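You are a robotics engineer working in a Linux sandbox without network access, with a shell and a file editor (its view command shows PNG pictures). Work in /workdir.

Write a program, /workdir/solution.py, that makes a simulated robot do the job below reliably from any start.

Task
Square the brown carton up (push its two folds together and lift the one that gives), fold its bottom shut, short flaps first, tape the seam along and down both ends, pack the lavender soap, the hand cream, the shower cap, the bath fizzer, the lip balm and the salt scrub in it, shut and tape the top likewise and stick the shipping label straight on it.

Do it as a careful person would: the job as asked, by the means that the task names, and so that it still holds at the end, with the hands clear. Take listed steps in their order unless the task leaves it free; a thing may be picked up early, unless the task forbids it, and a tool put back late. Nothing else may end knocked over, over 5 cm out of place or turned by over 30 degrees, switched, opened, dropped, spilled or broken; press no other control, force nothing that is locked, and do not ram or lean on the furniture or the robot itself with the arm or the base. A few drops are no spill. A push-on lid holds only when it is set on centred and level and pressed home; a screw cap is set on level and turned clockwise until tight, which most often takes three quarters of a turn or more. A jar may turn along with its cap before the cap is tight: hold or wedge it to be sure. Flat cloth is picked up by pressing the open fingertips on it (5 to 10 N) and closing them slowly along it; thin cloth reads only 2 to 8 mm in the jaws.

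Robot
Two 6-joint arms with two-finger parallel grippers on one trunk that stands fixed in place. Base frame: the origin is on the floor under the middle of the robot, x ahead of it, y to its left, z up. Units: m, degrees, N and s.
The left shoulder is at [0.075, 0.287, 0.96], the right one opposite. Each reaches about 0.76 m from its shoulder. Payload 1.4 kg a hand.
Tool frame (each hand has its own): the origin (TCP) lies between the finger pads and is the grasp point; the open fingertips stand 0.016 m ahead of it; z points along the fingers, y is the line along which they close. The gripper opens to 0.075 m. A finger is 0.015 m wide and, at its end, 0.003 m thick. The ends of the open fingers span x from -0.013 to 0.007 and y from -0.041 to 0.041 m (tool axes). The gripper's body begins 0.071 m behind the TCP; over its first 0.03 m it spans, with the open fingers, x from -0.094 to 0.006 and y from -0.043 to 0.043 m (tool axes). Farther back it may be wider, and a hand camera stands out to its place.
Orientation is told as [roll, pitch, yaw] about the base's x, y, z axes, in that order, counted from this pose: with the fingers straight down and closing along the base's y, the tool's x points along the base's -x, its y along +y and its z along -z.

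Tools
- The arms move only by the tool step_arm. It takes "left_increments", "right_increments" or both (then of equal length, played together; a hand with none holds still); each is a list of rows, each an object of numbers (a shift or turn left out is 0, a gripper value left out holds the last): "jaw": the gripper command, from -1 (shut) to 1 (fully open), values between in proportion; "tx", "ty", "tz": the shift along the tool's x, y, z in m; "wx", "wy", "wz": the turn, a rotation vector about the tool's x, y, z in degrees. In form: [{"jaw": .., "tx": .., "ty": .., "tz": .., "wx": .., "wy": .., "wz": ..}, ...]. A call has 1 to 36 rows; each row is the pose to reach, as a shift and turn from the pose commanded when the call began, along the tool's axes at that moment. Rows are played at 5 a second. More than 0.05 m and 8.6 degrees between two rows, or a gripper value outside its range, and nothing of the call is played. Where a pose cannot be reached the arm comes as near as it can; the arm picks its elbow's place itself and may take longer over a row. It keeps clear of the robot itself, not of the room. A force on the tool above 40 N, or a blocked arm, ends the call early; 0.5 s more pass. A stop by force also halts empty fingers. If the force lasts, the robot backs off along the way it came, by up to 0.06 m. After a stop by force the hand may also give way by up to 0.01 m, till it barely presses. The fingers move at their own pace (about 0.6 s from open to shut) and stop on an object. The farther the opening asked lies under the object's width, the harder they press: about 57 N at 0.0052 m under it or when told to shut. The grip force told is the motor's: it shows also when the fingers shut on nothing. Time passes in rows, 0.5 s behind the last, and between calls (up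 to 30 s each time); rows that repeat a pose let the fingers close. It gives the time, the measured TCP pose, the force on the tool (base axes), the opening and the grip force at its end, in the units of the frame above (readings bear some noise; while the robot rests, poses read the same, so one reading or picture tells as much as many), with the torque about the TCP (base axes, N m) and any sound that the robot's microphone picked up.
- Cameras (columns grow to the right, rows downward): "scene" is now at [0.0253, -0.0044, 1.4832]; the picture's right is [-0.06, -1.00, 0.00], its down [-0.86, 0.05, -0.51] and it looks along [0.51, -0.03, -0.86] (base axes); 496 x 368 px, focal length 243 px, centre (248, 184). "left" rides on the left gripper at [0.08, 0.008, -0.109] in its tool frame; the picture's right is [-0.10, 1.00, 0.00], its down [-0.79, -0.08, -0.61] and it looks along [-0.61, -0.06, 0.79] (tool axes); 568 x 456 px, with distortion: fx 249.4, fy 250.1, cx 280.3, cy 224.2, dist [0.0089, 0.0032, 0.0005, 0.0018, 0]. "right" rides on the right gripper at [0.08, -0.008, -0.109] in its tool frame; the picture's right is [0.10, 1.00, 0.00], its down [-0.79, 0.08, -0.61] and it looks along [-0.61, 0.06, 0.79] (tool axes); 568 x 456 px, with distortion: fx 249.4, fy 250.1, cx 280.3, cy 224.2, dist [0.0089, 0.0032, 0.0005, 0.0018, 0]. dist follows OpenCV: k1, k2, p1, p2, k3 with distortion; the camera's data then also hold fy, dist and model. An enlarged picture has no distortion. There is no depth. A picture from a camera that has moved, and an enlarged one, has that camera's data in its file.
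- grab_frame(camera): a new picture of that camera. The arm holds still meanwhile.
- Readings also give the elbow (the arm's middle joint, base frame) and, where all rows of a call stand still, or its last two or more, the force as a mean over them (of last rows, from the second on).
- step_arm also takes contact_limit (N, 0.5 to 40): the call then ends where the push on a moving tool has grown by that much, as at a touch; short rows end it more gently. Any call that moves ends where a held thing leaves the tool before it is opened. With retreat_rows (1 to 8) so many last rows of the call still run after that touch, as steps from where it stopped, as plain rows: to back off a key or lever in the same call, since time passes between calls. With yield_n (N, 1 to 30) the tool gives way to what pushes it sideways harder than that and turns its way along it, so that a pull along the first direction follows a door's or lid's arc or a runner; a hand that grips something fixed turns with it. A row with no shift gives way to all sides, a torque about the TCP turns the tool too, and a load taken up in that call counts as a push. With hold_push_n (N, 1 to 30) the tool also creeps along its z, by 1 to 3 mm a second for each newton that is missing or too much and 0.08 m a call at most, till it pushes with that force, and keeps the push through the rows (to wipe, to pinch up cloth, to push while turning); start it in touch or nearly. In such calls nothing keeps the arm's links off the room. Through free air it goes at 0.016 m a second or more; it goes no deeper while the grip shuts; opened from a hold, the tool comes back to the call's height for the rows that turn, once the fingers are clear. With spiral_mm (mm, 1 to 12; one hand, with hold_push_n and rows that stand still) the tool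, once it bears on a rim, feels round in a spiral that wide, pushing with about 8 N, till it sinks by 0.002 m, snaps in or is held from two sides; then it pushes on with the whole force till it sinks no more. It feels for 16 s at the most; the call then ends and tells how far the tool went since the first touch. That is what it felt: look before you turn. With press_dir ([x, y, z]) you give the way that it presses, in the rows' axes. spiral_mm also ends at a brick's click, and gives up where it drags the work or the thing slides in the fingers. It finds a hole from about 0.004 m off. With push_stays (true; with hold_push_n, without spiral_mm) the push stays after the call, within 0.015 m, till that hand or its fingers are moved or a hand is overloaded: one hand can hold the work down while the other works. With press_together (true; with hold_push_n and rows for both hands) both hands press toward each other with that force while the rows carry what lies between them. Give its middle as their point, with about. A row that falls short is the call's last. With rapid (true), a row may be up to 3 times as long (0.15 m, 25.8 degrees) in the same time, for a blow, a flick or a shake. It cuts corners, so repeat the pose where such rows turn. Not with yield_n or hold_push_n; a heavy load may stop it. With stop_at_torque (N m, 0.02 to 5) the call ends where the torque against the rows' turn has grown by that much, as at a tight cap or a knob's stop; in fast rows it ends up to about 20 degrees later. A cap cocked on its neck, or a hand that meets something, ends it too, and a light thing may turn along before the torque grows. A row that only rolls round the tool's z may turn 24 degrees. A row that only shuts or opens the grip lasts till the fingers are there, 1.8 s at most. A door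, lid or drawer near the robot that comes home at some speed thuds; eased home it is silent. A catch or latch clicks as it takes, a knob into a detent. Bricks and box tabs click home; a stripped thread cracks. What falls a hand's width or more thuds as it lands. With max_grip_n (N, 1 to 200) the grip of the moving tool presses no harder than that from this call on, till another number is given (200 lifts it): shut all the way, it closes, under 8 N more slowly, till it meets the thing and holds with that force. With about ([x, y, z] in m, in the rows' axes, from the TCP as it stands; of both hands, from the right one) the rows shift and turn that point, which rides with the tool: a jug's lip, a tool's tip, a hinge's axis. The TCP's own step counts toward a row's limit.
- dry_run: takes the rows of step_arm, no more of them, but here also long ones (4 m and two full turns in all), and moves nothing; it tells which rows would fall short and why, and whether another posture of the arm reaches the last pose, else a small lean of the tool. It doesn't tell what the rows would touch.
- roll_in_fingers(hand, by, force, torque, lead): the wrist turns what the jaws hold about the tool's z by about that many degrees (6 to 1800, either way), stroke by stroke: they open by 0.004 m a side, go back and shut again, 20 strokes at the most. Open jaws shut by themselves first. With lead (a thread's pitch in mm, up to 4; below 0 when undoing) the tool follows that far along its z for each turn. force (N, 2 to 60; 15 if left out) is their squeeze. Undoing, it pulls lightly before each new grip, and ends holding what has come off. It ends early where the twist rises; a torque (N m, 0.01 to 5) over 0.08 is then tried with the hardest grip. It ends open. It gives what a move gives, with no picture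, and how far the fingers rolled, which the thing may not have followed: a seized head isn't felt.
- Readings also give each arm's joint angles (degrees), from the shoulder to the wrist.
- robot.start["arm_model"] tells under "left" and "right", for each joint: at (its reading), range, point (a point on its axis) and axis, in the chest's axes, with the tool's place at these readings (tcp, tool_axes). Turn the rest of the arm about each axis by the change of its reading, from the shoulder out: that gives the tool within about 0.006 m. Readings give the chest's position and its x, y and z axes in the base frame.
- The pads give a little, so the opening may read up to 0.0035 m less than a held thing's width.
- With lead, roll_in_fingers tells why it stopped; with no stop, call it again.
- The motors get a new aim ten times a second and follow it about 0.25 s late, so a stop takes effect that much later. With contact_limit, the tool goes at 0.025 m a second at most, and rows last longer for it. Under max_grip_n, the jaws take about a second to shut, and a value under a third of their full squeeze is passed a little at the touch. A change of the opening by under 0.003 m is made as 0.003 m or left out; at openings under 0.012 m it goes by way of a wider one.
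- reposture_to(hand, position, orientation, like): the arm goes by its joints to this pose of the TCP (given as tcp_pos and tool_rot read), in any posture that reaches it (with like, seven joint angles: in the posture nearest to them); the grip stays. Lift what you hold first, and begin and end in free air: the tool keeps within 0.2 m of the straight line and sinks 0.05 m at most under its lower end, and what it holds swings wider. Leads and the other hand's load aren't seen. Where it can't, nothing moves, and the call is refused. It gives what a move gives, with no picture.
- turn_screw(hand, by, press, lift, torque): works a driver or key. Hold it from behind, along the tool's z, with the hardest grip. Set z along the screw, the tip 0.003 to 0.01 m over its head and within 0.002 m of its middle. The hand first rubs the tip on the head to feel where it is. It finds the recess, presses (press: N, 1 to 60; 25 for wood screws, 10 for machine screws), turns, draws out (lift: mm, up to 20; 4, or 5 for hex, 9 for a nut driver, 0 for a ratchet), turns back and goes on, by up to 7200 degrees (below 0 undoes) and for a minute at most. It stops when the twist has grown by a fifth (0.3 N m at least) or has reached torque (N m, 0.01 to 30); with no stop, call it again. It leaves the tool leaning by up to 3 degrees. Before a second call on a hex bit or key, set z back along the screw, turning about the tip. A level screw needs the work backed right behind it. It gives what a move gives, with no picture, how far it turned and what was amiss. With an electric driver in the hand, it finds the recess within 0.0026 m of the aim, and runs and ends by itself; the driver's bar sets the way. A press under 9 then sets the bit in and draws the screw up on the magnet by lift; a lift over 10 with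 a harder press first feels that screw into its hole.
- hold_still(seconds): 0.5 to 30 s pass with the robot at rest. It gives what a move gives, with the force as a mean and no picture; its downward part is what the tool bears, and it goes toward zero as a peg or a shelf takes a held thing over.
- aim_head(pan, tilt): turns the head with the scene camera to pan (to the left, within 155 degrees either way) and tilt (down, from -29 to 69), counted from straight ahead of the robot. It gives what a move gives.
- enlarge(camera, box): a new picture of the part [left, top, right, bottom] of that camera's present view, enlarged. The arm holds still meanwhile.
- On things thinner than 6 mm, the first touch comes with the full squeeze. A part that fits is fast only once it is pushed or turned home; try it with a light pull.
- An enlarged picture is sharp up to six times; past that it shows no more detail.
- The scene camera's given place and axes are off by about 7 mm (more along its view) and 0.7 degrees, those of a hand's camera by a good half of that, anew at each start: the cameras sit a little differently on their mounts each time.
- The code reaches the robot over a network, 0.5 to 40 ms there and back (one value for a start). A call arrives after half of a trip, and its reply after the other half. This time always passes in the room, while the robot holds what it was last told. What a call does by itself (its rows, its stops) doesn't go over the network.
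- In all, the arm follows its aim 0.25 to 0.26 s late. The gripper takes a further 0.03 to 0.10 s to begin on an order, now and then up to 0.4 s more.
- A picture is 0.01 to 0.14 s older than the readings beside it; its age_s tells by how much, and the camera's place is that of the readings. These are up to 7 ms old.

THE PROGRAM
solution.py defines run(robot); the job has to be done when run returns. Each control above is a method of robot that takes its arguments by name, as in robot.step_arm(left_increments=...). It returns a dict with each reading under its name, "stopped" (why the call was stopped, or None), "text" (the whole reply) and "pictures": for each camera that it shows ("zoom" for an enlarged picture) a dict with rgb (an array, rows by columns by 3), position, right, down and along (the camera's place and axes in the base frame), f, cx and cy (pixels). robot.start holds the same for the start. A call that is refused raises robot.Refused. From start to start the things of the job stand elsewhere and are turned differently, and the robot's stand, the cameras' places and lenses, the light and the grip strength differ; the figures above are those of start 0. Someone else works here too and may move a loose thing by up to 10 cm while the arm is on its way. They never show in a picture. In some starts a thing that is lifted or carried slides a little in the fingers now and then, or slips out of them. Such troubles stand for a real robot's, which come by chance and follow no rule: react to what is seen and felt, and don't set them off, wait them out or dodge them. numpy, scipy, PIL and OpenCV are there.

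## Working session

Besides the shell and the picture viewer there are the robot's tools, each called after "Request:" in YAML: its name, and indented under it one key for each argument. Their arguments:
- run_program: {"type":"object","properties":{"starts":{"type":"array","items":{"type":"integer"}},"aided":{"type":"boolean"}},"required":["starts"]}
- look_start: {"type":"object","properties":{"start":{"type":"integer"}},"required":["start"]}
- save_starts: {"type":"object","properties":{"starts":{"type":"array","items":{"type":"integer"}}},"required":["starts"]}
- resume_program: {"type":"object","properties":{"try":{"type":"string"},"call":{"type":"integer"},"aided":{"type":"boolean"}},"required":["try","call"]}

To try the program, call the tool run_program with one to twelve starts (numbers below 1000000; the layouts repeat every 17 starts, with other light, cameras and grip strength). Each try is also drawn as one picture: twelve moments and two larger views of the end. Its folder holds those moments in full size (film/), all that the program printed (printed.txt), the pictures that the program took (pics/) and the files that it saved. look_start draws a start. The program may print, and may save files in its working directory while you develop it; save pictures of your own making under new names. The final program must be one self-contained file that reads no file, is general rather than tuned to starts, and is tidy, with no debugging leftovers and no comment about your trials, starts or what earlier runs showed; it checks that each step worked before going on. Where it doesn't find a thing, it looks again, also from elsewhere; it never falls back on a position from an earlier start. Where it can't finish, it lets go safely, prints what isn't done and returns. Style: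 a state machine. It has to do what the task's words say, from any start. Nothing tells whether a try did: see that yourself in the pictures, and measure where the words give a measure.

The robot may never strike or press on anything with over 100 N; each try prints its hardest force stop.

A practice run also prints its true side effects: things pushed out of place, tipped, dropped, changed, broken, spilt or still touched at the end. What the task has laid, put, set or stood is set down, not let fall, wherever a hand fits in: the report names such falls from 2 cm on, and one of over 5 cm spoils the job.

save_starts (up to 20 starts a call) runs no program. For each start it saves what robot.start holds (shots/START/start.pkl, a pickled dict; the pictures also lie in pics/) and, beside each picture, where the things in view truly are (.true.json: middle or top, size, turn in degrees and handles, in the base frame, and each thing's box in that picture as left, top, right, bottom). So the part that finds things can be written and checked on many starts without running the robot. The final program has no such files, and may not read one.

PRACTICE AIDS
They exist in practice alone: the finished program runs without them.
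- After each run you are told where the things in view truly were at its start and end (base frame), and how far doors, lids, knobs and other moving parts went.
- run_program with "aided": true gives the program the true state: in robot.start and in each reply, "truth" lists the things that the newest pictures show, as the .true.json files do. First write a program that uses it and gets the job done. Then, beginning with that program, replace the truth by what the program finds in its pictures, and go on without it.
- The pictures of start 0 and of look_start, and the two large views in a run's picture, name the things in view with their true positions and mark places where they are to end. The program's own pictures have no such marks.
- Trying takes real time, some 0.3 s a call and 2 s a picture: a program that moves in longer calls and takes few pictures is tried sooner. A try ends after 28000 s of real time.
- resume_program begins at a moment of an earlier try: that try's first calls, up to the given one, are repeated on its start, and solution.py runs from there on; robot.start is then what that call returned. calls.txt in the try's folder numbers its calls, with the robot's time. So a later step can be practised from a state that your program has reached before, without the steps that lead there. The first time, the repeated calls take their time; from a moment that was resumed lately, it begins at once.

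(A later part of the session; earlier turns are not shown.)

```bash
cd /workdir/src; cat i_square.py l_flip.py
```

```text
# ---------------------------------------------------- squaring the carton up

# The angle between the walls, the push on the folds, and how much of the sideways shift has been made.
SQUARING = ((2, 26, 0), (5, 26, 0), (9, 23, 0), (15, 17, 0), (25, 12, 0), (40, 8.5, 0), (55, 6, 0), (70, 5, 0), (85, 4.5, 0),
            (88, 4.5, 0.33), (92, 4.5, 0.67), (100, 3.5, 1))
FORK = 0.045


def corner(angle):
    """The fold that gives, in the frame of the lying carton."""
    return V(0, -HALF[0] - 2 * HALF[1] * cos(angle), CARD + 2 * HALF[1] * sin(angle))


def outline(angle):
    """Points round the ends and the middle of the lying carton."""
    ring = np.array([HALF[0] * Y, -HALF[0] * Y, corner(angle), corner(angle) + 2 * HALF[0] * Y])
    ring = np.concatenate([np.linspace(a, b, 7, endpoint=False) for a, b in zip(ring, np.roll(ring, 1, 0))])
    return np.concatenate([ring + X * x for x in (-WALL / 2 - FLAP, 0, WALL / 2 + FLAP)])


def on_fold(h, angle, lean=0, pitch=0):
    """A shut tool on its fold: the left one low at the fold that stays, the right one just under the one that rises."""
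    if h == 'left':
        up = np.interp(angle, (55, 70, 85, 92), (0, 0.002, 0.012, 0.015))
        return tip([0, HALF[0] + 0.4 * up, 0.0015 + up], leaning(np.interp(angle, (70, 100), (-35, -44)), pitch))
    under = spin(0, -12) @ V(0, np.interp(angle, (0, 60), (0.002, 0.006)), np.interp(angle, (10, 50), (0.005, 0.012)))
    return tip(corner(angle) - under, leaning(5 + lean * np.interp(angle, (40, 90), (0, 1)), pitch))


def fork(angle, pitch=0):
    """The right tool astride the raised fold, with a finger on the top wall and one on the side wall."""
    steep = max(angle, 68)
    along = FORK * cos(22) - CARD / sin(steep) + (FORK * sin(22) - CARD) * cos(steep) / sin(steep)
    return tip(corner(angle) + V(0, along, CARD), leaning(22, pitch), FORK / 2)


def flap_edge(shape, x, flap):
    """A frame in the middle of a flap's free edge, with x into the flap and z out of its outer face."""
    return shape.frames(x[None])[0, 4 + flap] @ pose(FLAP * Z, np.column_stack([-Z, Y, X]))


def on_flap(h, spot, side, flip, depth=0.022, slope=0):
    """A tool round a flap's edge, in the edge's frame: at a spot along it, turned inward by side, and sloping down."""
    return pose([0, -SIDE[h] * spot, 0.008 * slope / 42], spin(1, slope)) @ tip(depth * X, spin(2, -SIDE[h] * side) @ axes(X, x=flip * Y))


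def squaring_cost(g, rows):
    """For rows of x, y, heading of the flat carton and of its later shift to the right: how much room the squaring lacks."""
    F, shut = flat(*rows.T[:3]), hand_balls(0)
    later = F @ flat(0, -np.maximum(rows[:, 3], 0), 0, 0)
    pushes = [('left', [shifted(on_fold('left', 2, 0, pitch), 0.018 * Y) for pitch in (0, 10)], shut),
              ('right', [shifted(on_fold('right', 2), -0.018 * Y)], shut), ('right', [on_fold('right', 70, 25, 10)], shut)]
    grips = [('right', [fork(135, 10)], hand_balls(FORK)),
             ('right', [pose(corner(78) + V(-WALL / 2 - FLAP, HALF[0], 0)) @ on_flap('right', -0.02, side, -1, -0.02, 48) for side in (10, 30)], hand_balls(0.056))]
    rising = np.concatenate([outline(angle) for angle in (2, 45, 90)])
    return (crowding(g, g.carton, F, rising, pushes, 0.025) + crowding(g, g.carton, later, np.r_[outline(110), outline(135)], grips, 0.025)
            + (rows[:, 3] / 0.25) ** 2)


def best_shift(g):
    """The shift that suits the flat carton where it lies, and the cost."""
    rows = np.array([[*g.carton.x[:3], shift] for shift in np.linspace(0, 0.15, 11)])
    costs = squaring_cost(g, rows)
    return rows[costs.argmin(), 3], costs.min()


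def squaring_place(g):
    here = np.r_[g.carton.x[:3], 0.05]
    return cheapest(lambda rows: squaring_cost(g, rows) + (((rows - here) / (0.25, 0.25, 70, 9)) ** 2).sum(1), here, (0.04, 0.04, 12, 0.04))


def slide_flat(g, goal):
    """Both hands press on the flat carton and slide it."""
    way, paths = [blend(g.carton.frame, goal, s) for s in np.linspace(0, 1, 5)], {}
    keys = [(y, about_z, lean) for y in (0, 0.05) for about_z in (-20, 0, 20, 40, 60) for lean in (10, 20, 30, 40)]
    for h, spot in zip(HANDS, (V(0, 0.08, 0.008), V(0, -0.15, 0.012))):
        options = [[F @ tip(spot - y * Y, spin(2, SIDE[h] * about_z) @ leaning(-SIDE[h] * lean, 8)) for F in way] for y, about_z, lean in keys]
        options = [[shifted(P[0], 0.035 * Z)] + P for P in options]
        above, *paths[h] = options[choose(g, h, options, cost=V(*[y + abs(about_z) / 400 + abs(25 - lean) / 150 for y, about_z, lean in keys]))]
        g.travel(h, above, width=0)
    g.confirm(g.carton, slack=0.015)
    g.follow({h: [shifted(P[0], up * Z) for up in (0.015, 0.005)] for h, P in paths.items()}, v=0.05)
    g.push = dict.fromkeys(HANDS, -9 * Z)
    g.follow({h: [P[0]] * 2 for h, P in paths.items()}, v=0.03)
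    g.show('pressed', F=way[0])  # dev
    g.drag = {h: 3 * unit(P[-1][:3, 3] - P[0][:3, 3] + 1e-6) for h, P in paths.items()}
    g.carton.expect(frame=goal)
    g.follow({h: P[1:] for h, P in paths.items()}, v=0.06, w=15, most=4)
    g.show('slid', F=goal)  # dev
    g.relax(*HANDS)
    g.move({h: shifted(g.aim[h], 0.04 * Z) for h in HANDS}, v=0.06)


def push_folds(g, shift, vigour):
    """The hands push the two folds together while the right one lifts its fold, till the walls are past square."""
    C, paths, out = g.carton.frame, {}, {}
    keys = [(lean, pitch) for lean in (0, 12, 25, 35) for pitch in (0, 5, 10)]
    for h in HANDS:
        options = [[C @ shifted(on_fold(h, angle, *key), -share * shift * Y) for angle, _, share in SQUARING] for key in keys]
        paths[h], out[h] = options[choose(g, h, options, cost=V(*[lean / 150 + pitch / 80 for lean, pitch in keys]))], SIDE[h] * C[:3, 1]
        g.travel(h, shifted(paths[h][0], 0.018 * out[h] + 0.04 * Z), width=0)
    moved = g.confirm(g.carton)
    paths = {h: [moved @ T for T in P] for h, P in paths.items()}
    g.follow({h: [shifted(P[0], 0.018 * out[h] + up * Z) for up in (0.02, 0.008)] for h, P in paths.items()}, v=0.06)
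    for h in HANDS:
        g.touch(h, -0.021 * Z, 4.5, 0.0035)
        table = tip_of(g.tcp(h))[2] - TABLE
        g.show('table', [h], F=C)  # dev
        if abs(table) > 0.009:
            raise Trouble('the table is not felt beside the fold')
        paths[h] = [shifted(T, table * Z) for T in paths[h]]
    g.move({h: shifted(P[0], 0.016 * out[h] + 0.006 * Z) for h, P in paths.items()}, v=0.05)
    g.follow({h: [shifted(P[0], off * out[h]) for off in (0.015, 0.011, 0.007)] for h, P in paths.items()}, v=0.05, most=4)
    g.move({h: shifted(P[0], -0.002 * out[h]) for h, P in paths.items()}, v=0.03, rest=1)
    g.show('in', F=C)  # dev
    for k, (angle, force, _) in enumerate(SQUARING):
        force *= vigour if angle < 20 else 1
        g.push = {'left': -force * (out['left'] + 0.25 * Z), 'right': -force * out['right'] - angle / 30 * Z}
        g.move({h: P[k] for h, P in paths.items()}, v=0.06, rest=int(angle < 20))
        g.show(angle, F=C)  # dev
        if angle in (2, 15, 55, 100): g.snap(at(C, [0, -0.03, 0.06]), 2)  # dev
        stuck = angle == 40 and np.linalg.norm(tip_of(g.tcp('left')) - tip_of(g.tcp('right'))) > 0.366
        if stuck:
            g.move({'right': paths['right'][0]}, v=0.06)
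            break
    else:
        g.carton.expect(frame=C @ pose(-shift * Y), angle=43)
    g.push = {h: np.zeros(3) for h in HANDS}
    if not stuck:
        g.move({'right': [shifted(T, shift * out['right']) for T in paths['right'][8:4:-1]]}, v=0.08)
    g.move({h: shifted(g.aim[h], 0.02 * out[h] + 0.01 * Z) for h in HANDS}, v=0.06)
    g.move({h: shifted(g.aim[h], 0.02 * out[h] + 0.04 * Z) for h in HANDS}, v=0.1)


def overbend(g):
    """The right hand bends the half open carton as far as it goes, so that it springs back to nearly square."""
    C, start = g.carton.frame, g.carton.angle
    left, angles = C[:3, 1], (start, *np.linspace(start + 8, 104, 5), 112, 120, 128, 135)
    options = [[C @ fork(angle, pitch) for angle in (*angles, 90, 80, 72)] for pitch in (0, 6, 12, 20)]
    path = options[choose(g, 'right', options, width=FORK, cost=V(0, 0.05, 0.1, 0.4))]
    options = [[C @ tip([0, HALF[0] + y, z], leaning(-42, pitch)) for y, z in ((0.025, 0.03), (0.015, 0.008), (0.005, 0.008), (0.03, 0.03), (0.06, 0.09), (0.12, 0.14))]
               for pitch in (-10, 0, 10)]
    stop = options[choose(g, 'left', options, cost=V(0.1, 0, 0.1))]
    g.travel('left', stop[0], width=0)
    g.travel('right', shifted(path[0], 0.03 * Z - 0.015 * left), width=FORK)
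    g.still_there(g.carton)
    g.follow({'left': stop[1], 'right': shifted(path[0], 0.004 * Z - 0.012 * left)}, v=0.06)
    g.move({'left': stop[2], 'right': path[0]}, v=0.05)
    for angle, T in zip(angles[1:], path[1:]):
        g.push['right'] = 3.5 * (angle < 105) * left - np.interp(angle, (70, 100), (1, 7)) * Z
        g.move({'right': T}, v=0.07, rest=int(angle in (104, 135)))
        if angle in (104, 135): g.show(angle, F=C); g.snap(at(C, [0, -0.03, 0.06]), 2)  # dev
        if angle == 104:
            g.move({'left': stop[3:]}, v=0.12)
    g.carton.expect(angle=77)
    g.push['right'] = -2 * Z
    g.move({'right': path[8:4:-1]}, v=0.06)
    g.push['right'] = np.zeros(3)
    g.move({'right': [shifted(T, 0.004 * k * Z) for k, T in enumerate(path[-3:])] + [shifted(path[-1], 0.05 * Z - 0.06 * left)]}, v=0.07)


def stand_up(g, h, way, S):
    """A hand pinches the near flap of the lying carton's top wall, and stands the carton on its far end, at S."""
    carton, blocks = g.carton, g.boxes(g.carton)
    start = flap_edge(carton.shape, carton.x, RIGHT if way == STANDING else 4 + NEAR)
    body = at(inv(start), carton.shape.points(carton.x[None])[0][0, ::9])
    goal = np.r_[spot_of(S), carton.x[3:] if way == STANDING else SHUT_BELOW]
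    end = flap_edge(CARTON[way], goal, RIGHT if way == STANDING else FAR)

    def lifted(E):
        P = at(E, body)
        ups = TABLE + np.arange(0.025, 0.11, 0.01) - P[:, 2].min()
        return shifted(E, Z * ups[np.argmax(np.minimum(clearance(P + ups[:, None, None] * Z, np.zeros(len(P)), blocks), 0.015))])

    ways = {slope: [lifted(blend(start @ pose(R=spin(1, slope)), end, s)) for s in np.linspace(0, 1, 7)] + [end] for slope in (26, 34, 42, 50, 57)}
    keys = [(spot, side, slope, flip) for spot in (-0.04, -0.02, 0, 0.02) for side in range(-10, 41, 10) for slope in ways for flip in (1, -1)]
    options = [[start @ on_flap(h, spot, side, flip, depth, slope) for depth in (-0.02, 0.022)] + [E @ on_flap(h, spot, side, flip) for E in ways[slope]]
               for spot, side, slope, flip in keys]
    cost = V(*[3 * abs(spot + 0.01) + abs(side - 10) / 150 + abs(slope - 38) / 60 for spot, side, slope, _ in keys])
    best = choose(g, h, options, width=0.066, other=g.body(OTHER[h]), cost=cost)
    path, slope = options[best], keys[best][2]
    log('   stand', keys[best])  # dev
    g.travel(h, path[0], width=0.056 + 0.015 * (slope > 42))
    g.confirm(carton)
    g.follow({h: path[:2]})
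    for width, ahead, up in ((0.04, 0.001, 0.006), (0.025, 0.004, 0.017), (0, 0.008, 0.033)):
        g.move({h: shifted(path[1], slope / 42 * (ahead * start[:3, 0] + up * Z))}, v=0.03, rest=2, width={h: width})
    g.show('pinched', [h]); g.snap(start[:3, 3], 2)  # dev
    if not 0.0015 < g.width(h) < 0.007:
        raise Trouble('the flap is not between the fingers')
    g.load[h] = Load(mass=0.09)
    carton.expect(way, S)
    g.move({h: path[2:-1]}, v=0.11, w=35)
    g.follow({h: [shifted(path[-1], up * Z) for up in (0.028, 0.022)]}, v=0.05)
    g.touch(h, -0.03 * Z, 5, 0.005)
    g.show('stood', [h]); g.snap(end[:3, 3], 2)  # dev
    g.load[h] = EMPTY
    release(g, h)




# -------------------------------------------------- turning the carton over

SQUEEZE, OFF = 13, 0.022     # with what force the hands hold it, and from how far they close in


def body_frame(S, pitch):
    """The middle of the walls of a carton with a shut bottom: it stands on its open flaps at pitch 0 and on its end wall at 90."""
    corners = np.array([[x, 0, z] for x in (-HALF[0] - CARD, HALF[0] + CARD) for z in (-WALL / 2 - FLAP, WALL / 2 + CARD)])
    return S @ pose(-Z * (corners @ spin(1, pitch).T)[:, 2].min(), spin(1, pitch))


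def body_block(B):
    return block(B, (-0.114, -0.079, -0.126), (0.114, 0.079, 0.054))


def clasps(g, h, start, goal, tilt, steps):
    """The way of the carton's middle from start to goal, the merit of a hand's best grip for it, and that grip's tool poses.

    Both open fingertips are on a long wall. They grip only where they stand nearly square on it: the left ones do so
    for tipping, and the right ones are a pivot."""
    shares = np.linspace(0, 1, steps)
    way = np.array([shifted(body_frame(blend(start, goal, s), tilt * s), 0.012 * Z * (tilt > 0)) for s in shares])
    leans = (-12, 12) if tilt and h == 'left' else (-30, -22, -12, 12, 22, 35, 50)
    roll, a, b = np.array([(roll, a, b) for roll in range(0, 360, 10) for a in leans for b in leans if a * b > 0]).T[..., None]
    R = spin(1, roll) @ axes(-SIDE[h] * Y, x=Z) @ spin(1, a + (b - a) * shares)
    T = way @ pose(V(0 if tilt else -0.045, SIDE[h] * (HALF[1] + CARD), -0.005) - R @ TIP - 0.007 * np.sign(a)[..., None] * R[..., 0], R)
    ends = T[:, [0, -1]].copy()
    ends[..., :3, 3] += SIDE[h] * OFF * way[[0, -1], :3, 1]
    cost = np.abs(np.diff(ik(h, T)[0], axis=1)).max((1, 2)) * steps / 1000 + np.abs(T[:, 0, 2, 1]) * (tilt == 0) / 2
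    merit = merits(g, h, np.concatenate([T, ends], 1), [[body_block(B)] for B in (*way, way[0], way[-1])], 0.05, cost=cost)
    log('   clasp', h, brief(spot_of(goal)), tilt, merit.max().round(2), *[round(v[merit.argmax()] * k) for v, k in zip(g.spared, (1, 1000))]) if steps > 3 else 0  # dev
    return way, merit.max(), T[merit.argmax()]


def tipping_place(g):
    """Where the hands can best tip the carton onto its end wall."""
    rows = np.array([(x, y, yaw) for x in (0.36, 0.39, 0.42, 0.45) for y in (-0.02, 0.015, 0.05, 0.085, 0.12) for yaw in (2, 11)])
    body = Solid((-0.13, -0.08, 0), (0.115, 0.08, 0.075), step=0.025).points
    costs = crowding(g, g.carton, flat(*rows.T), body, []) + (((rows - (0.41, 0.02, 11)) / (0.15, 0.25, 40)) ** 2).sum(1)
    return max(((min(clasps(g, h, flat(*rows[k]), flat(*rows[k]), 90, 3)[1] for h in HANDS) - costs[k], k, flat(*rows[k])) for k in np.argsort(costs)[:12]))[2]


def carry(g, goal, tilt):
    """Both hands take the standing carton by its long walls, and slide it to the goal or tip it onto its far end wall there."""
    grips = {}
    for h in HANDS:
        way, _, grips[h] = clasps(g, h, g.carton.frame, goal, tilt, 10 if tilt else 4)
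        if tilt:
            grips[h] = [shifted(grips[h][0], -0.012 * Z), *grips[h], shifted(grips[h][-1], -0.012 * Z)]
    way = [way[0], *way, way[-1]] if tilt else way

    def press(k, off, force, v):
        for h in HANDS:
            g.push[h] = -SIDE[h] * force * way[k][:3, 1]
        g.move({h: shifted(grips[h][k], way[k][:3, 1] * SIDE[h] * off) for h in HANDS}, v=v, w=15)
        g.show(k, F=way[k])  # dev
        return (g.force('right') - g.force('left')) @ way[k][:3, 1] / 2

    for h in HANDS:
        g.travel(h, shifted(grips[h][0], way[0][:3, 1] * SIDE[h] * OFF), width=0.05)
    g.confirm(g.carton)
    g.carton.expect(g.carton.way + (tilt > 0), goal)
    g.follow({h: [shifted(grips[h][0], way[0][:3, 1] * SIDE[h] * off) for off in (0.013, 0.005)] for h in HANDS}, v=0.05)
    depth = next((d for d in (0, 0.004, 0.008, 0.012) if press(0, -d, SQUEEZE, 0.025) > 0.75 * SQUEEZE), None)
    held = depth is not None
    for k in range(1, len(way)):
        held = held and press(k, -depth, SQUEEZE, 0.05) > 0.4 * SQUEEZE
        if k in (1, 6): g.snap(way[k][:3, 3], 2)  # dev
    g.relax(*HANDS)
    g.move({h: shifted(g.aim[h], way[-1][:3, 1] * SIDE[h] * OFF) for h in HANDS}, v=0.04)
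    if not held:
        raise Trouble('the carton has slipped from between the hands')
```

```bash
cd /workdir; sed -n '40,66p;112,160p' runs/079_start3/log.txt | cut -c1-190
```

```text
   choose slide_flat right 6 room 26 clear 27 apart 60
      [84] see carton: 372 209 14 3 1 -6 -1 2 r0.69 n328 
[88] pressed l [ 0 79 11] e[ 0 -1  3] 0d F[  2  -5 -14] w0 | r [  -1 -147   16] e[-1  3  4] 1d F[  1   4 -10] w0
[92] slid l [ 0 79 12] e[ 0 -1  4] 0d F[-4  3 -7] w0 | r [   3 -150   16] e[3 0 4] 1d F[ 0  5 -7] w0
      [94] see carton: 361 224 19 3 1 -6 -2 2 r0.72 n329 (184) (187) 
== lay_out call 94 t 120 cpu 29
   lay out [ 0.3608  0.2236 18.857 ] (np.float64(0.135), np.float64(2.0018114109836787)) -> [ 0.3615  0.2232 18.2246  0.0973] 2.274939002563099
== square call 94 t 120 cpu 29
   choose push_folds left 2 room 34 clear 9 apart 60
   choose push_folds right 8 room 15 clear 25 apart 60
      [97] see carton: 361 224 19 3 2 -6 -2 3 r0.69 n418 
[101] table l [ -1 128   5] e[-1 -1  2] 0d F[ 2 -2 -7] w0
[105] table r [   0 -282    2] e[-1 -1  4] 0d F[ 4  0 -8] w0
[110] in l [  0 109   5] e[ 0  1 -1] 0d F[-1 -2  1] w0 | r [   2 -262    7] e[ 1 -1  1] 0d F[ 4  2 -1] w0
[111] 2 l [ -1 116   2] e[ 0  6 -4] 3d F[  0 -21  -5] w0 | r [   4 -265    8] e[ 4 -3  1] 2d F[ 3 20  0] w0
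      [112] snap 
[113] 5 l [ -1 116   2] e[ 0  6 -4] 3d F[  0 -19  -5] w0 | r [   5 -264   13] e[ 5 -2 -2] 2d F[ 0 21  1] w0
[114] 9 l [ -1 116   2] e[-1  5 -4] 2d F[  0 -19  -6] w0 | r [   5 -263   23] e[ 4 -1 -2] 2d F[-3 19  1] w0
[115] 15 l [ -1 115   3] e[ 0  4 -3] 2d F[  1 -16  -8] w0 | r [   5 -261   38] e[ 4 -2 -2] 1d F[ 1 16  0] w0
      [116] snap 
[117] 25 l [  0 114   4] e[ 0  3 -2] 1d F[  0 -14  -6] w0 | r [   4 -258   60] e[ 3 -7 -2] 3d F[-2 11  0] w0
[118] 40 l [  0 114   4] e[ 0  3 -2] 1d F[  0 -10  -5] w0 | r [   3 -251   91] e[  3 -20  -2] 5d F[ 3 14 -1] w0
      [122] see carton: 358 227 19 3 2 -7 -3 3 r0.67 n430 
TROUBLE square the carton has not opened
[122]  l [313 365 795] e[ 0  0 -1] 1d F[0 0 0] w0 | r [460 -63 794] e[ 1  0 -2] 1d F[-4 -3  1] w0
      [125] see tape gun: 384 522 3 r0.85 n271 | true 383 520 3
      [126] see label feeder: 541 332 8 r0.86 n205 | true 543 332 8
   stand (-0.02, 30, 50, -1)
      [196] see carton: 401 103 18 81 1 -12 -2 0 r0.70 n301 | true 400 102 19 81 0 0 -0 0
[201] pinched r [333  37 940] e[14  6 16] 5d F[-1 -1  0] w3
      [202] snap 406 120 16 73 0 -36 -0 0
[208] stood r [400  10 985] e[5 4 9] 2d F[ -1   0 -17] w3
      [209] snap 427 90 33 44 0 0 -0 1
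   choose off_flap right 6 room 22 clear 60 apart 60
      [214] see carton: 427 89 25 67 4 2 3 -5 r0.60 n487 (218) (-2) | true 428 89 26 62 0 0 -0 nan
== ready_gun call 214 t 254 cpu 42
   move gun 384 522 3 -> 392 517 -50 2 1.15
      [216] see tape gun: 384 521 3 r0.82 n176 | true 383 520 3
[219] gun l [254 487 750] e[ 0 -1  0] 0d F[ 2 -2 -1] w22
      [227] see tape gun: 389 515 -50 r0.75 n172 | true 389 515 -50
== near_flap call 227 t 272 cpu 43
   trace right 2.5 29/44 56/25 59/21 60/20 58/17 57/15 56/14 55/11 53/23 52/19 49/14 59/12 54/9 57/6
   choose pinch left 11 room 26 clear 60 apart -1
   pinch (np.float64(-0.085), -25, -90)
   choose off_flap left 5 room 18 clear 60 apart 60
      [229] see carton: 428 90 26 63 0 -3 1 -7 r0.69 n493 | true 428 89 26 62 0 0 -0 -7
[232] pinch l [502 203 967] e[1 0 1] 0d F[-3  1 -7] w2
      [238] see carton: 364 72 35 74 0 -1 0 -7 r0.64 n461 (226) (53) | true 359 71 35 74 0 -1 nan -7
   trace right 3.6 26/32 37/34 39/28 33/17 34/17 35/14 36/11 34/14 35/18 43/16 53/14 61/12 35/16 38/11
   check  right room [26. 38. 39. 33. 34. 36. 37. 37.] apart [60 60 55 58 50 41 32 26]
[244] 13 l [ 79  78 229] e[ 1 -1  0] 0d F[-1  1 -3] w2 | r [-104   39  224] e[-2  1 -4] 1d F[5 1 0] w32
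      [247] snap 395 95 35 101 0 -2 21 -7
[248] 45 l [ 95  80 234] e[18  1  6] 5d F[-12  -2  -4] w3 | r [-81  30 204] e[ -8  -8 -11] 4d F[17  4 -5] w31
[250] 60 l [106  79 242] e[28  0 13] 8d F[-16  -7  -1] w3 | r [-69  26 193] e[ -6 -12 -11] 4d F[19  6 -8] w0
[251] 75 l [110  80 249] e[33  1 21] 10d F[-13  -5   0] w3 | r [-73  32 174] e[-16   3 -17] 5d F[18  7 -2] w0
TROUBLE near_flap the flap is caught
[252]  l [380 179 975] e[-47 -31 -14] 15d F[0 0 0] w2 | r [238  26 950] e[-1  0 -3] 1d F[ 0 -2 -1] w0
   choose back_off left 0 room 7 clear 5 apart 60
      [257] see label feeder: 541 332 8 r0.85 n193 | true 543 332 8
      [258] see carton: 357 67 36 80 -0 -1 10 -8 r0.67 n525 (274) (275) | true 365 73 36 90 nan nan nan nan
      [259] see tray: 350 -212 9 r0.80 n139 
      [260] see leaflet: 725 163 -11 r0.83 n215 
      [261] see lavender soap: 388 -119 12 0 0 0 r0.94 n93 | true 388 -120 -168
      [262] see hand cream: 387 -206 6 0 0 0 r0.79 n124 | true 387 -207 -174
      [263] see salt scrub: 286 -140 0 0 0 0 r0.88 n66 | true 285 -141 -171
      [264] see shower cap: 421 -286 12 0 0 0 r0.93 n96 | true 421 -288 -168
      [265] see bath fizzer: 308 -306 8 0 0 0 r0.78 n88 | true 307 -306 -174
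      [266] see lip balm: 286 -223 0 0 0 0 r0.69 n58 | true 286 -224 -171
      [267] see lip balm: 286 -223 0 0 0 0 r0.66 n116 | true 286 -224 -171
      [268] see tape gun: 389 515 -50 r0.83 n276 | true 389 515 -50
== near_flap call 268 t 322 cpu 59
   trace right 2.5 42/38 57/25 60/21 59/20 58/17 56/14 55/14 54/11 54/23 52/19 49/14 59/12 53/9 56/6
   choose pinch left 19 room 11 clear 60 apart 20
   pinch (np.float64(-0.085), -5, -90)
   choose off_flap left 1 room 16 clear 60 apart 60
      [270] see carton: 357 67 35 81 -0 -0 11 -8 r0.63 n448 | true 355 67 36 81 0 -1 10 -7
```

```bash
cd /workdir; sed -n '155,222p' runs/079_start4/log.txt | cut -c1-200
```

```text
== tape call 302 t 385 cpu 65
   choose shut_long right 29 room 37 clear 19 apart 31
   trace left 0.0 45/43 45/39 45/35 45/31 45/26 44/21 43/16
      [304] see carton: 399 22 32 88 87 46 82 36 r0.72 n292 | true 397 20 32 89 87 46 86 37
[308] shut l [-48  18 187] e[ 2 -3  5] 1d F[-2  2 -7] w0 | r [-269 -244  244] e[1 3 0] 0d F[0 0 0] w0
      [309] snap 404 12 33 89 90 90 90 37
[317] shut l [-48  18 187] e[ 2 -3  5] 1d F[ 0  1 -8] w0 | r [ 53   6 186] e[-1  5  0] 2d F[ -1   0 -19] w66
      [318] snap 404 12 33 89 90 90 90 90
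   choose back_off left 6 room 43 clear 19 apart 48
      [323] see tape gun: 447 402 -55 r0.88 n174 | true 447 398 -55
[330] gun l [378 449 749] e[-2  0 -1] 1d F[0 0 0] w22
   slip [-5  1] -2.6 rate [ 0.85 69.  ] roller [1 0 3]
   choose bring_gun left 0 room 25 clear 49 apart 60
   slip [-5  1] -3.0 rate [ 0.84 69.  ] roller [1 0 5]
[338] ('hover', (np.float64(-0.1435), 0.1345, 0)) l [-143    1  133] e[ 0  1 -1] 0d F[0 1 2] w22 | r [ 50   3 186] e[-3  2  0] 1d F[  1   0 -20] w66
   call 339 | heard: rip
[339] [-0.126  0.134  0.   ] l [-126   -2  137] e[ 0 -2  3] 1d F[4 0 1] w22 | r [ 50   3 186] e[-3  2  0] 1d F[  1   1 -19] w66
[340] [-0.126  0.134  0.   ] l [-127   -2  138] e[-2 -2  3] 1d F[7 1 1] w22 | r [ 50   3 186] e[-3  2  0] 1d F[  0   0 -20] w66
[341] [-0.126  0.134  0.   ] l [-128   -2  137] e[-2 -2  3] 1d F[5 0 0] w22 | r [ 50   3 186] e[-3  2  0] 1d F[  0   0 -20] w66
      [342] snap 404 13 33 89 90 90 nan 90
   call 343 | heard: rip
[343] [-0.126  0.146  0.   ] l [-127   -6  151] e[ 0 -6  5] 2d F[5 0 3] w22 | r [ 50   3 186] e[-3  2  0] 1d F[  1  -1 -20] w66
[344] [-0.126  0.158  0.   ] l [-127   -3  161] e[ 1 -3  3] 1d F[6 0 3] w22 | r [ 50   3 186] e[-3  2  0] 1d F[  1   0 -20] w66
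   call 345 | heard: rip
[345] [-0.126  0.17   0.   ] l [-125   -6  176] e[ 2 -6  6] 1d F[2 0 3] w22 | r [ 50   3 186] e[-3  2  0] 1d F[  0   0 -19] w66
[350] ('hover', (-0.092, 0.1915, 0)) l [-91  -4 196] e[ 2 -4  5] 1d F[ 0  1 -3] w22 | r [ 50   3 186] e[-3  2  0] 1d F[  1   0 -20] w66
   call 351 | heard: rip
[351] [-0.09  0.19  0.  ] l [-90  -6 198] e[ 1 -6  7] 2d F[ 0 -1 -7] w22 | r [ 50   3 186] e[-3  2  0] 1d F[  1   0 -19] w66
[352] [-0.09  0.19  0.  ] l [-91  -3 199] e[ 1 -3  8] 1d F[ 1  1 -5] w22 | r [ 50   3 186] e[-3  2  0] 1d F[  1   1 -20] w66
[353] [-0.09  0.19  0.  ] l [-91  -1 199] e[ 0 -1  8] 0d F[ 0  2 -7] w22 | r [ 50   3 186] e[-3  2  0] 1d F[  0   0 -20] w66
[354] [-0.076  0.192  0.   ] l [-88  -2 199] e[-11  -2  -1] 2d F[  0   0 -11] w22 | r [ 50   3 186] e[-3  2  0] 1d F[  2   1 -19] w66
      [355] snap 404 13 33 89 90 90 90 90
   choose holding_pose right 1421 room 41 clear 18 apart 60
[361] [-0.062  0.192  0.   ] l [-59   2 199] e[ 5  2 -1] 1d F[ 1  0 -8] w22 | r [ 10 -54 186] e[0 4 2] 2d F[ -1   0 -23] w0
[362] [-0.042  0.192  7.317] l [-41  -1 199] e[ 2 -1 -1] 1d F[ 2 -1 -8] w22 | r [ 10 -53 186] e[0 5 2] 2d F[  0  -1 -23] w0
[363] [-0.022  0.192 14.634] l [-23   2 198] e[ 0  2 -2] 0d F[  3  -1 -11] w22 | r [ 10 -53 185] e[0 5 1] 2d F[  1   1 -23] w0
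[364] [-0.002  0.192 21.951] l [ -5   2 197] e[-2  2 -3] 1d F[ 2 -1 -9] w22 | r [ 10 -53 185] e[0 5 1] 2d F[  1  -1 -24] w0
   call 365 | heard: snap
[365] [ 0.018  0.192 29.268] l [ 16   1 197] e[-1  1 -3] 1d F[ 3 -1 -9] w22 | r [ 10 -53 185] e[0 5 1] 2d F[  0   0 -23] w0
[366] [ 0.038  0.192 37.385] l [ 33   2 197] e[-4  2 -3] 1d F[ 4 -2 -9] w22 | r [ 10 -53 185] e[0 5 1] 2d F[  1  -1 -23] w0
   call 367 | heard: rip
[367] [ 0.058  0.192 45.59 ] l [ 53   0 196] e[-4  0 -4] 1d F[ 3 -2 -9] w22 | r [  9 -53 185] e[-1  5  1] 2d F[  1  -1 -23] w0
[368] [ 0.078  0.192 53.795] l [ 77   1 196] e[ 0  1 -4] 1d F[ 3 -2 -9] w22 | r [  9 -53 185] e[-1  5  1] 2d F[  1   0 -25] w0
   call 369 | heard: rip
[369] [ 0.098  0.192 62.   ] l [ 97   3 195] e[ 0  3 -5] 0d F[  4  -2 -10] w22 | r [  9 -53 185] e[-1  5  1] 2d F[  1   0 -23] w0
   call 370 | heard: rip
[370] [ 0.106  0.192 62.   ] l [107   0 193] e[ 2  0 -7] 1d F[ 1 -1 -4] w22 | r [  9 -53 185] e[-1  5  1] 2d F[  1  -1 -25] w0
[375] ('hover', (np.float64(0.1295), 0.15999999999999998, 62)) l [130   0 161] e[ 2  0 -8] 1d F[-1  0  1] w22 | r [  9 -53 185] e[-1  5  1] 2d F[  1   0 -24] w0
   call 376 | heard: rip
[376] [ 0.126  0.16  62.   ] l [130  -2 161] e[ 6 -2 -7] 2d F[-6  0  2] w22 | r [  9 -53 185] e[-1  5  1] 2d F[  1   1 -23] w0
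[377] [ 0.126  0.16  62.   ] l [132  -3 168] e[ 7 -3 -1] 1d F[-5 -1  1] w22 | r [  9 -53 185] e[-1  5  1] 2d F[  1   0 -22] w0
[378] [ 0.126  0.16  62.   ] l [132  -3 171] e[ 8 -3  2] 1d F[-6  2 -1] w22 | r [  9 -53 185] e[-1  5  1] 2d F[  1   0 -24] w0
[379] [ 0.126  0.151 62.   ] l [131  -2 161] e[-1 -2  2] 1d F[-4 -2 -2] w22 | r [  9 -53 185] e[-1  5  1] 2d F[  0  -1 -24] w0
[380] [ 0.126  0.143 62.   ] l [132  -2 152] e[ 0 -2  2] 1d F[-8  1 -2] w22 | r [  9 -53 185] e[-1  5  1] 2d F[  1   0 -23] w0
[381] [ 0.126  0.143 62.   ] l [132  -2 151] e[ 0 -2  0] 1d F[-6  0 -2] w22 | r [  9 -53 185] e[-1  5  1] 2d F[  1   0 -23] w0
      [382] snap 405 11 33 89 90 90 90 90
[383] [ 0.126  0.143 50.   ] l [131   0 148] e[-2  0 -3] 1d F[-10   1   0] w22 | r [  9 -53 185] e[-1  5  1] 2d F[  1  -1 -24] w0
   call 384 | heard: snap
[384] [ 0.128  0.143 42.   ] l [130   3 152] e[-5  3  1] 1d F[-10   2   1] w22 | r [  9 -53 185] e[-1  5  1] 2d F[  2   0 -23] w0
[385] ('hover', (np.float64(0.1655), 0.22599999999999998, 35)) l [173  -1 236] e[ 1 -1  1] 0d F[ 2 -1  0] w22 | r [  9 -53 185] e[-1  5  1] 2d F[  1  -1 -24] w0
   whole False
      [396] see carton: 408 14 33 87 90 90 90 90 r0.70 n343 | true 405 12 33 89 90 90 90 nan
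TROUBLE tape the tape does not hold the seam shut
[396]  l [299 331 983] e[-1  1 -1] 0d F[-1  0  0] w47 | r [ 300 -329  984] e[0 1 0] 0d F[-1  0 -1] w0
      [399] see label feeder: 536 189 9 r0.94 n155 | true 536 187 9
      [400] see carton: 408 14 33 88 86 89 93 95 r0.71 n335 | true 406 13 33 90 nan nan nan nan
      [401] see tray: 354 -332 90 r0.68 n165 
      [402] see tray: 354 -327 90 r0.68 n330 
```

```bash
cd /workdir/src; cat k_gun.py k_tape.py
```

```text
# ------------------------------------------------------------ the tape gun

GUN_BALLS = np.array([(0, 0, z, 0.016) for z in (-0.015, 0.015)] + [(-0.04, 0.025, 0, 0.03)] + [(x, 0.032, 0, 0.02) for x in (-0.21, -0.245, -0.275)]
                     + [(*ROLL + 0.027 * V(cos(a), sin(a), 0), 0.032) for a in range(0, 360, 60)])


def handle_grip(x, roll, lean=0, over=False):
    """A tool round the handle, in the gun's frame; it comes from the open side, or from the plate's if that is up."""
    side = spin(0, 180 * over)
    return pose(V(x, 0.032, 0) - 0.003 * side[:, 2], side @ spin(1, lean) @ spin(2, roll) @ DOWN)


TO_TAPE, TO_TURN = handle_grip(-0.18, 180), handle_grip(-0.235, 0)
BY_END = [pose([-0.274, 0.032, 0], axes(X, y=y)) for y in (Z, -Z)]


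def gun_load(grasp):
    T = inv(grasp)
    return Load(np.c_[at(T, GUN_BALLS[:, :3]), GUN_BALLS[:, 3]], 0.42, at(T, [-0.11, 0.045, 0]), T[:3, 3])


def gun_place(g, home):
    """Where near its home the gun can lie for both grips: the wrist does not turn far enough for the taping grip where it is kept."""
    near, hand = np.r_[home[:2], -55], hand_balls(0.05)
    tools = [('left', [pose(GUN_HALF * Z - ROLL) @ grasp], hand) for grasp in (TO_TAPE, TO_TURN)]
    body = GUN.points(V(0, 0, 0)[None])[0][0, ::6] - TABLE * Z

    def cost(rows):
        return crowding(g, g.gun, flat(*rows.T), body[body[:, 0] > -0.06], tools, 0.04) + (((rows - near) / (0.3, 0.2, 80)) ** 2).sum(1)

    return cheapest(cost, near, (0.04, 0.03, 10))[0]


def gun_lies_at(g, x):
    return x is not None and g.gun.shape is GUN and np.all(gap(flat(*g.gun.x), flat(*x)) < (0.035, 10))


def grip_gun(g, h, grasp, home):
    g.settle(h)
    g.grip(h, 0, rows=5)
    g.show('gun', [h])  # dev
    if not 0.012 < g.width(h) < 0.034:
        raise Trouble('the tape gun is not between the fingers')
    g.take(h, g.gun, gun_load(grasp), home)


def take_gun(g, grasp):
    g.travel('left', shifted(g.gun.frame @ grasp, 0.07 * Z), width=0.05)
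    g.confirm(g.gun, 'left', 0.02)
    T = g.gun.frame @ grasp
    g.follow({'left': [shifted(T, 0.035 * Z), T]}, v=0.06)
    grip_gun(g, 'left', grasp, T)
    if grasp is TO_TAPE: gun_slip(g)  # dev
    g.move({'left': shifted(T, 0.04 * Z)}, v=0.06)


def gun_slip(g):
    """How the gun has slid and turned between the fingers from the taping grip, in the tool's frame, by the hand's camera."""
    view, T, pad = g.eyes.hand('left'), g.tcp('left'), pose(R=np.column_stack([Z, X, Y]))

    def slips(x):
        return pad @ flat(*x.T, 0) @ inv(pad)

    shape = Shape(GUN_PARTS, 0.2, frames=lambda x: np.repeat((T @ slips(x) @ inv(TO_TAPE))[:, None], len(GUN_PARTS), 1))
    x = shape.search([view], np.zeros(3), (0.013, 0.013, 30))
    log('   slip', mm(x[:2]), x[2].round(1), 'rate', V(*shape.rate([view], x)[1:]).round(2), 'roller', mm(at(slips(x) @ inv(TO_TAPE), 0 * X) - inv(TO_TAPE)[:3, 3]))  # dev
    with open('slips.pkl', 'ab') as f: pickle.dump((g.n, T, x, (view.T, view.f, view.c, view.arms, cv2.imencode('.png', view.rgb)[1])), f)  # dev
    return slips(x)


def gun_grips(g, shape, x, shared):
    """The left hand's grips for a gun that lies at x, and their merits; a shared one leaves the handle's end to the right hand."""
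    F, hand = shape.frames(x[None])[0, 0], hand_balls(0.05)
    keys = [(along, roll, lean) for along in (-0.235, -0.21, -0.19) for roll in (0, 180) for lean in range(-30, 46, 15)]
    grips, cost = [handle_grip(*key, shape is GUN_OVER) for key in keys], V(*[abs(along + 0.235) * 4 + abs(lean) / 100 for along, _, lean in keys])
    body = [b for b, solid in zip(shape.blocks(x), shape.solids) if solid is not HANDLE]
    right = (np.concatenate([at(F @ T, hand[:, :3]) for T in BY_END]), np.tile(hand[:, 3] - 0.01, 2)) if shared else None
    return grips, merits(g, 'left', [[shifted(F @ T, up * Z) for up in (0, 0.07)] for T in grips], [body], 0.05, right, cost, but=g.gun)


def hand_over(g, giver, held, grasps, goal=None):
    """One hand holds the gun up, nose down, and the other takes it with the best of the grasps, to set it down at the goal."""
    taker, hand, back = OTHER[giver], hand_balls(0.05), pose(-0.07 * Z)
    R = POSTURES[::5] @ np.column_stack([Z, X, Y])
    F = np.concatenate([pose(V(x, y, z) - R @ V(-0.22, 0.032, 0), R) for x in (0.3, 0.38) for y in (0, 0.1, 0.2) for z in (1.05, 1.15)])
    F, G = np.repeat(F, len(grasps), 0), np.tile(grasps, (len(F), 1, 1))
    ok = np.argsort(-np.min([ik(giver, F @ held)[1], ik(giver, F @ held @ back)[1], ik(taker, F @ G)[1], ik(taker, F @ G @ back)[1]], 0))[:150]
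    F, G = F[ok], G[ok]
    apart = V(*[clearance(*balls(taker, ik(taker, A @ B)[0], hand), [], swept(giver, [A @ held], hand))[0] for A, B in zip(F, G)])
    free = merits(g, giver, (F @ held)[:, None], hand=np.r_[hand, g.load[giver].balls], but=g.gun)
    best = (np.minimum(free, merits(g, taker, (F @ G)[:, None], hand=hand, but=g.gun)) + 20 * np.minimum(apart, 0.03) - 0.5 * F[:, 2, 0]).argmax()
    F, G = F[best], G[best]
    log('   hand over', giver, mm(F[:3, 3]), F[:3, 0].round(2), F[:3, 2].round(2), 'room', ik(giver, F @ held)[1].round(), ik(taker, F @ G)[1].round(), 'apart', mm(apart[best]), free[best].round(2))  # dev
    g.travel(giver, F @ held)
    g.settle(giver, near=0.003)
    T = g.tcp(giver) @ inv(held) @ G
    g.travel(taker, T @ back, width=0.056)
    g.follow({taker: [blend(T @ back, T, 0.5), T]}, v=0.05)
    g.snap(T[:3, 3], 2)  # dev
    grip_gun(g, taker, G, None if goal is None else goal @ G)
    g.load[giver] = EMPTY
    g.forget(giver)
    g.move({h: g.aim[h] for h in HANDS}, rest=3, width={giver: 0.056})
    g.move({giver: g.aim[giver] @ back}, v=0.06)
    g.snap(T[:3, 3], 2)  # dev
    g.stand_back(giver)
    return G


def move_gun(g, x):
    """Lays the gun on its side plate at x. Where no one grip serves for that, it goes through the right hand."""
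    goal, ends = GUN.frames(x[None])[0, 0], ((g.gun.shape, g.gun.x), (GUN, x))
    (grips, here), (_, there) = (gun_grips(g, *end, False) for end in ends)
    log('   move gun', brief(g.gun.x), '->', brief(x), np.minimum(here, there).argmax(), np.minimum(here, there).max().round(2))  # dev
    if g.gun.shape is GUN and np.minimum(here, there).max() > 0.1:
        grasp = grips[np.minimum(here, there).argmax()]
        take_gun(g, grasp)
        g.load['left'].home = goal @ grasp
    else:
        (firsts, here), (lasts, there) = (gun_grips(g, *end, True) for end in ends)
        log('   grips', here.argmax(), here.max().round(2), there.argmax(), there.max().round(2))  # dev
        if here.max() < -0.5:
            raise Trouble('the handle of the tape gun is out of reach')
        first, last = firsts[here.argmax()], lasts[there.argmax()]
        g.stand_back('right')
        take_gun(g, first)
        hand_over(g, 'right', hand_over(g, 'left', first, BY_END), [last], goal)
    g.gun.shape, g.gun.x = GUN, x
    g.put_back('left')
    g.look(g.gun, 'left')
    if not gun_lies_at(g, x):
        raise Trouble('the tape gun does not lie where it should')


# ------------------------------------------------------------------ taping

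LEG = 0.045                # how far the tape goes down each end


def gun_pose(S, x, z, tilt):
    """The left tool with the gun over the seam and its roller at x, z; with no tilt the gun points straight down."""
    return S @ pose([x, 0, z], spin(1, tilt) @ np.column_stack([-Z, -X, Y])) @ TO_TAPE


def closing_place(g, rim):
    """Where the carton is best stood to be folded shut and taped."""
    near, O = V(0.39, 0.02, 32), pose()
    gun = np.r_[hand_balls(0.02), gun_load(TO_TAPE).balls]
    tools = [('left', [gun_pose(O, x, rim + z, tilt)], gun) for x, z, tilt in ((-0.145, -LEG, 0), (-0.11, 0.02, 0), (0.13, -LEG, 62), (0.16, -LEG, 33))]
    tools += [('left', [bar(O, rim, up)], hand_balls(0)) for up in (0, 0.05)]
    body = Solid((-0.115, -0.08, 0), (0.115, 0.08, 0.075), step=0.025).points

    def cost(rows):
        return crowding(g, g.carton, flat(*rows.T), body, tools) + (((rows - near) / (0.07, 0.1, 14)) ** 2).sum(1)

    return flat(*cheapest(cost, near, (0.025, 0.035, 5))[0])


class Roller:
    """Leads the gun's roller over the faces of the carton; places are (x, z, tilt) in the carton's frame."""

    def __init__(self, g):
        self.g, self.S, self.free = g, g.carton.frame, np.zeros(6)

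    def hover(self, *places):
        self.g.forget('left')
        self.g.bias['left'] = self.free
        self.g.move({'left': [gun_pose(self.S, *p) for p in places]}, v=0.05, w=25)
        self.g.settle('left', near=0.003)
        self.free = self.g.bias['left']
        self.g.show(('hover', places[-1]), F=self.g.carton.frame)  # dev

    def roll(self, places, normal, force, pull=1.0):
        g, n, ahead = self.g, self.S[:3, :3] @ V(normal[0], 0, normal[1]), self.S[:3, :3] @ V(normal[1], 0, -normal[0])
        for p in places:
            g.push['left'], g.drag['left'] = -force * n, pull * ahead
            g.follow({'left': gun_pose(self.S, *p)}, v=0.08, w=25, most=5)
            g.show(np.round(p, 3), F=self.g.carton.frame)  # dev
            if abs(ahead @ g.error('left')) > 0.016:
                self.hover(*[p + off * V(*normal, 0) for off in (0.012, 0.002)])
                if abs(ahead @ g.error('left')) > 0.016:
                    raise Trouble('the roller is caught')

    def feel(self, normal):
        """Takes the place where a face is felt for its true one."""
        n = self.S[:3, :3] @ V(normal[0], 0, normal[1])
        off = n @ self.g.error('left')
        if abs(off) > 0.018:
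            raise Trouble('the roller does not meet the carton')
        self.S, self.g.bias['left'] = shifted(self.S, -off * n), self.free

    def land(self, place, normal, force):
        """Presses on a face, harder till the tape is heard to take; gives the force that this needed."""
        self.g.heard = self.g.heard.replace('rip', '')
        for share in (0.5, 1, 1):
            self.roll([place], normal, share * force, 0)
        self.feel(normal)
        for _ in range(3):
            if 'rip' not in self.g.heard:
                force += 1.5
                self.roll([place], normal, force, 0)
                self.feel(normal)
        return force

    def step_down(self, *places):
        """Goes over the far corner; while the roller stays on top, the carton ends farther on."""
        free = self.free
        for _ in range(3):
            self.hover(*places)
            if self.g.error('left')[2] > -0.008:
                return
            self.S, self.free = shifted(self.S, 0.007 * self.S[:3, 0]), free
        raise Trouble('the roller is caught')


def bring_gun(g, S, x, z):
    """Takes the gun to a place off the carton's near end. If it turns in the fingers on the way, it is laid down and taken anew."""
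    options = [[shifted(gun_pose(S, x, z + up, 0), y * S[:3, 1])] for y in (0.05, 0.035, 0.02, 0) for up in (0.02, 0.05)]
    for _ in range(3):
        take_gun(g, TO_TAPE)
        load = g.load['left']
        T = options[choose(g, 'left', options, hand=np.r_[hand_balls(0.02), load.balls], cost=np.linspace(0, 0.5, 8))][0]
        above = shifted(T, Z * (TABLE + g.carton.rim + 0.055 - at(T, load.point)[2]))
        for goal in (about(above, SHOULDER['left'], Z, 48), above, T):
            g.travel('left', goal)
        slip = gun_slip(g)
        if np.linalg.norm(at(slip, load.point) - load.point) < 0.014:
            return
        load.home = load.home @ inv(slip)
        g.put_back('left')
    raise Trouble('the tape gun does not stay put in the fingers')


def tape(g, leg):
    """Lays tape up the near end, along the seam and down the far end, and cuts it; tells whether it has stayed in one piece."""
    rim, gun, near, above, far = g.carton.rim, Roller(g), (-1, 0), (0, 1), (1, 0)
    end, top, low = HALF[0] + CARD + ROLLER, rim + CARD + ROLLER, rim + CARD - leg
    bring_gun(g, gun.S, -end - 0.022, low)
    gun.hover((-end - 0.018, low, 0))
    g.heard = ''
    force = gun.land((-end, low, 0), near, 6.5)
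    g.snap(at(gun.S, Z * rim))  # dev
    gun.roll([(-end, z, 0) for z in np.linspace(low, rim - 0.018, 1 + round(leg / 0.018))[1:]], near, force)
    gun.feel(near)
    gun.roll([(-end, rim - 0.006, 0)], near, 3.5)
    gun.hover((-end + 0.003, top, 0), (-0.108, top + 0.002, 0), (-0.092, top, 0))
    gun.land((-0.09, top - 0.001, 0), above, 7)
    gun.roll([(-0.076, top, 0)], above, 9, 0)
    g.snap(at(gun.S, Z * rim))  # dev
    step_aside(g)
    gun.roll([(x, top, np.interp(x, (-0.062, 0.02, 0.098), (0, 30, 62))) for x in np.linspace(-0.062, 0.098, 9)], above, 9.5)
    gun.roll([(0.106, top, 62)], above, 3.5)
    gun.step_down((end + 0.003, top - 0.003, 62), (end + 0.004, rim - 0.016, 62))
    force, low = gun.land((end, rim - 0.016, 62), far, 7), low + 0.008
    gun.roll([(end, z, 62) for z in (*np.linspace(rim - 0.016, low, 1 + round(leg / 0.02))[1:], low)], far, force)
    g.snap(at(gun.S, Z * rim))  # dev
    whole, g.heard = 'snap' not in g.heard, ''
    for out, tilt, force in ((0.001, 50, 6.5), (0.003, 42, 7), (0.005, 38, 8), (0.007, 34, 9), (0.011, 27, 9)):
        if 'snap' not in g.heard:
            gun.roll([(end + out, low, tilt)], far, force, 0)
    gun.hover((end + 0.035, low, 30), (end + 0.04, rim + 0.05, 35))
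    if 'snap' not in g.heard:
        gun.hover((end, rim + 0.09, 15))
    log('   whole', whole)  # dev
    return whole


def tape_holds(g):
    """Whether a strip, redder than the card beside it, runs all along the seam and down both ends."""
    S, top, end = g.carton.frame, g.carton.rim + CARD, HALF[0] + CARD
    legs = [[(x, 0, top - down) for down in (0.009, 0.017, 0.025)] for x in (-end, end)]
    near = g.close_up(g.carton)
    far = g.look_from('left', at(S, legs[1][1]), S[:3, :3] @ V(-1, 0, -0.7), 0.2)
    for view, line in ((near, [(x, 0, top) for x in np.linspace(-0.095, 0.095, 12)]), (near, legs[0]), (far, legs[1])):
        strip, left, right = (view.colour(at(S, line + y * Y)) for y in (0, 0.052, -0.052))
        red, _, blue = (2 * strip / (left + right)).T
        log('   tape', (blue / red).round(2), red.round(2))  # dev
        if np.sum((blue > 0.75 * red) | (red < 0.6)) > 1:
            return False
    return True


def holding_pose(g, blocks=(), other=None, cost=0.0):
    """The right tool with its tips on the shut carton, beside the seam."""
    S, rim = g.carton.frame, g.carton.rim
    options = [[tip(at(S, [0.01, -0.058, rim + 0.008]), R)] for R in POSTURES]
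    return options[choose(g, 'right', options, [[block(S, (-0.115, -0.08, 0), (0.115, 0.08, rim)), *blocks]], other=other, cost=cost)][0]


def hold_down(g, T):
    g.follow({'right': shifted(T, 0.006 * Z)}, v=0.05)
    g.push['right'] = -24 * Z
    g.follow({'right': [T, T]}, v=0.04)


def lift_off(g, h, height=0.04):
    g.relax(h)
    g.move({h: shifted(g.aim[h], height * Z)}, v=0.07)


def step_aside(g):
    """The right hand leaves the seam to the roller and holds the carton down beside it."""
    lane = block(g.carton.frame, (-0.3, -GUN_HALF, g.carton.rim + 0.02), (0.4, 0.1, 0.6))
    T = holding_pose(g, [lane], cost=(3 - (POSTURES * g.aim['right'][:3, :3]).sum((1, 2))) / 2)
    lift_off(g, 'right', 0.025)
    g.move({'right': shifted(T, 0.025 * Z)}, v=0.1, width={'right': 0})
    hold_down(g, T)
```

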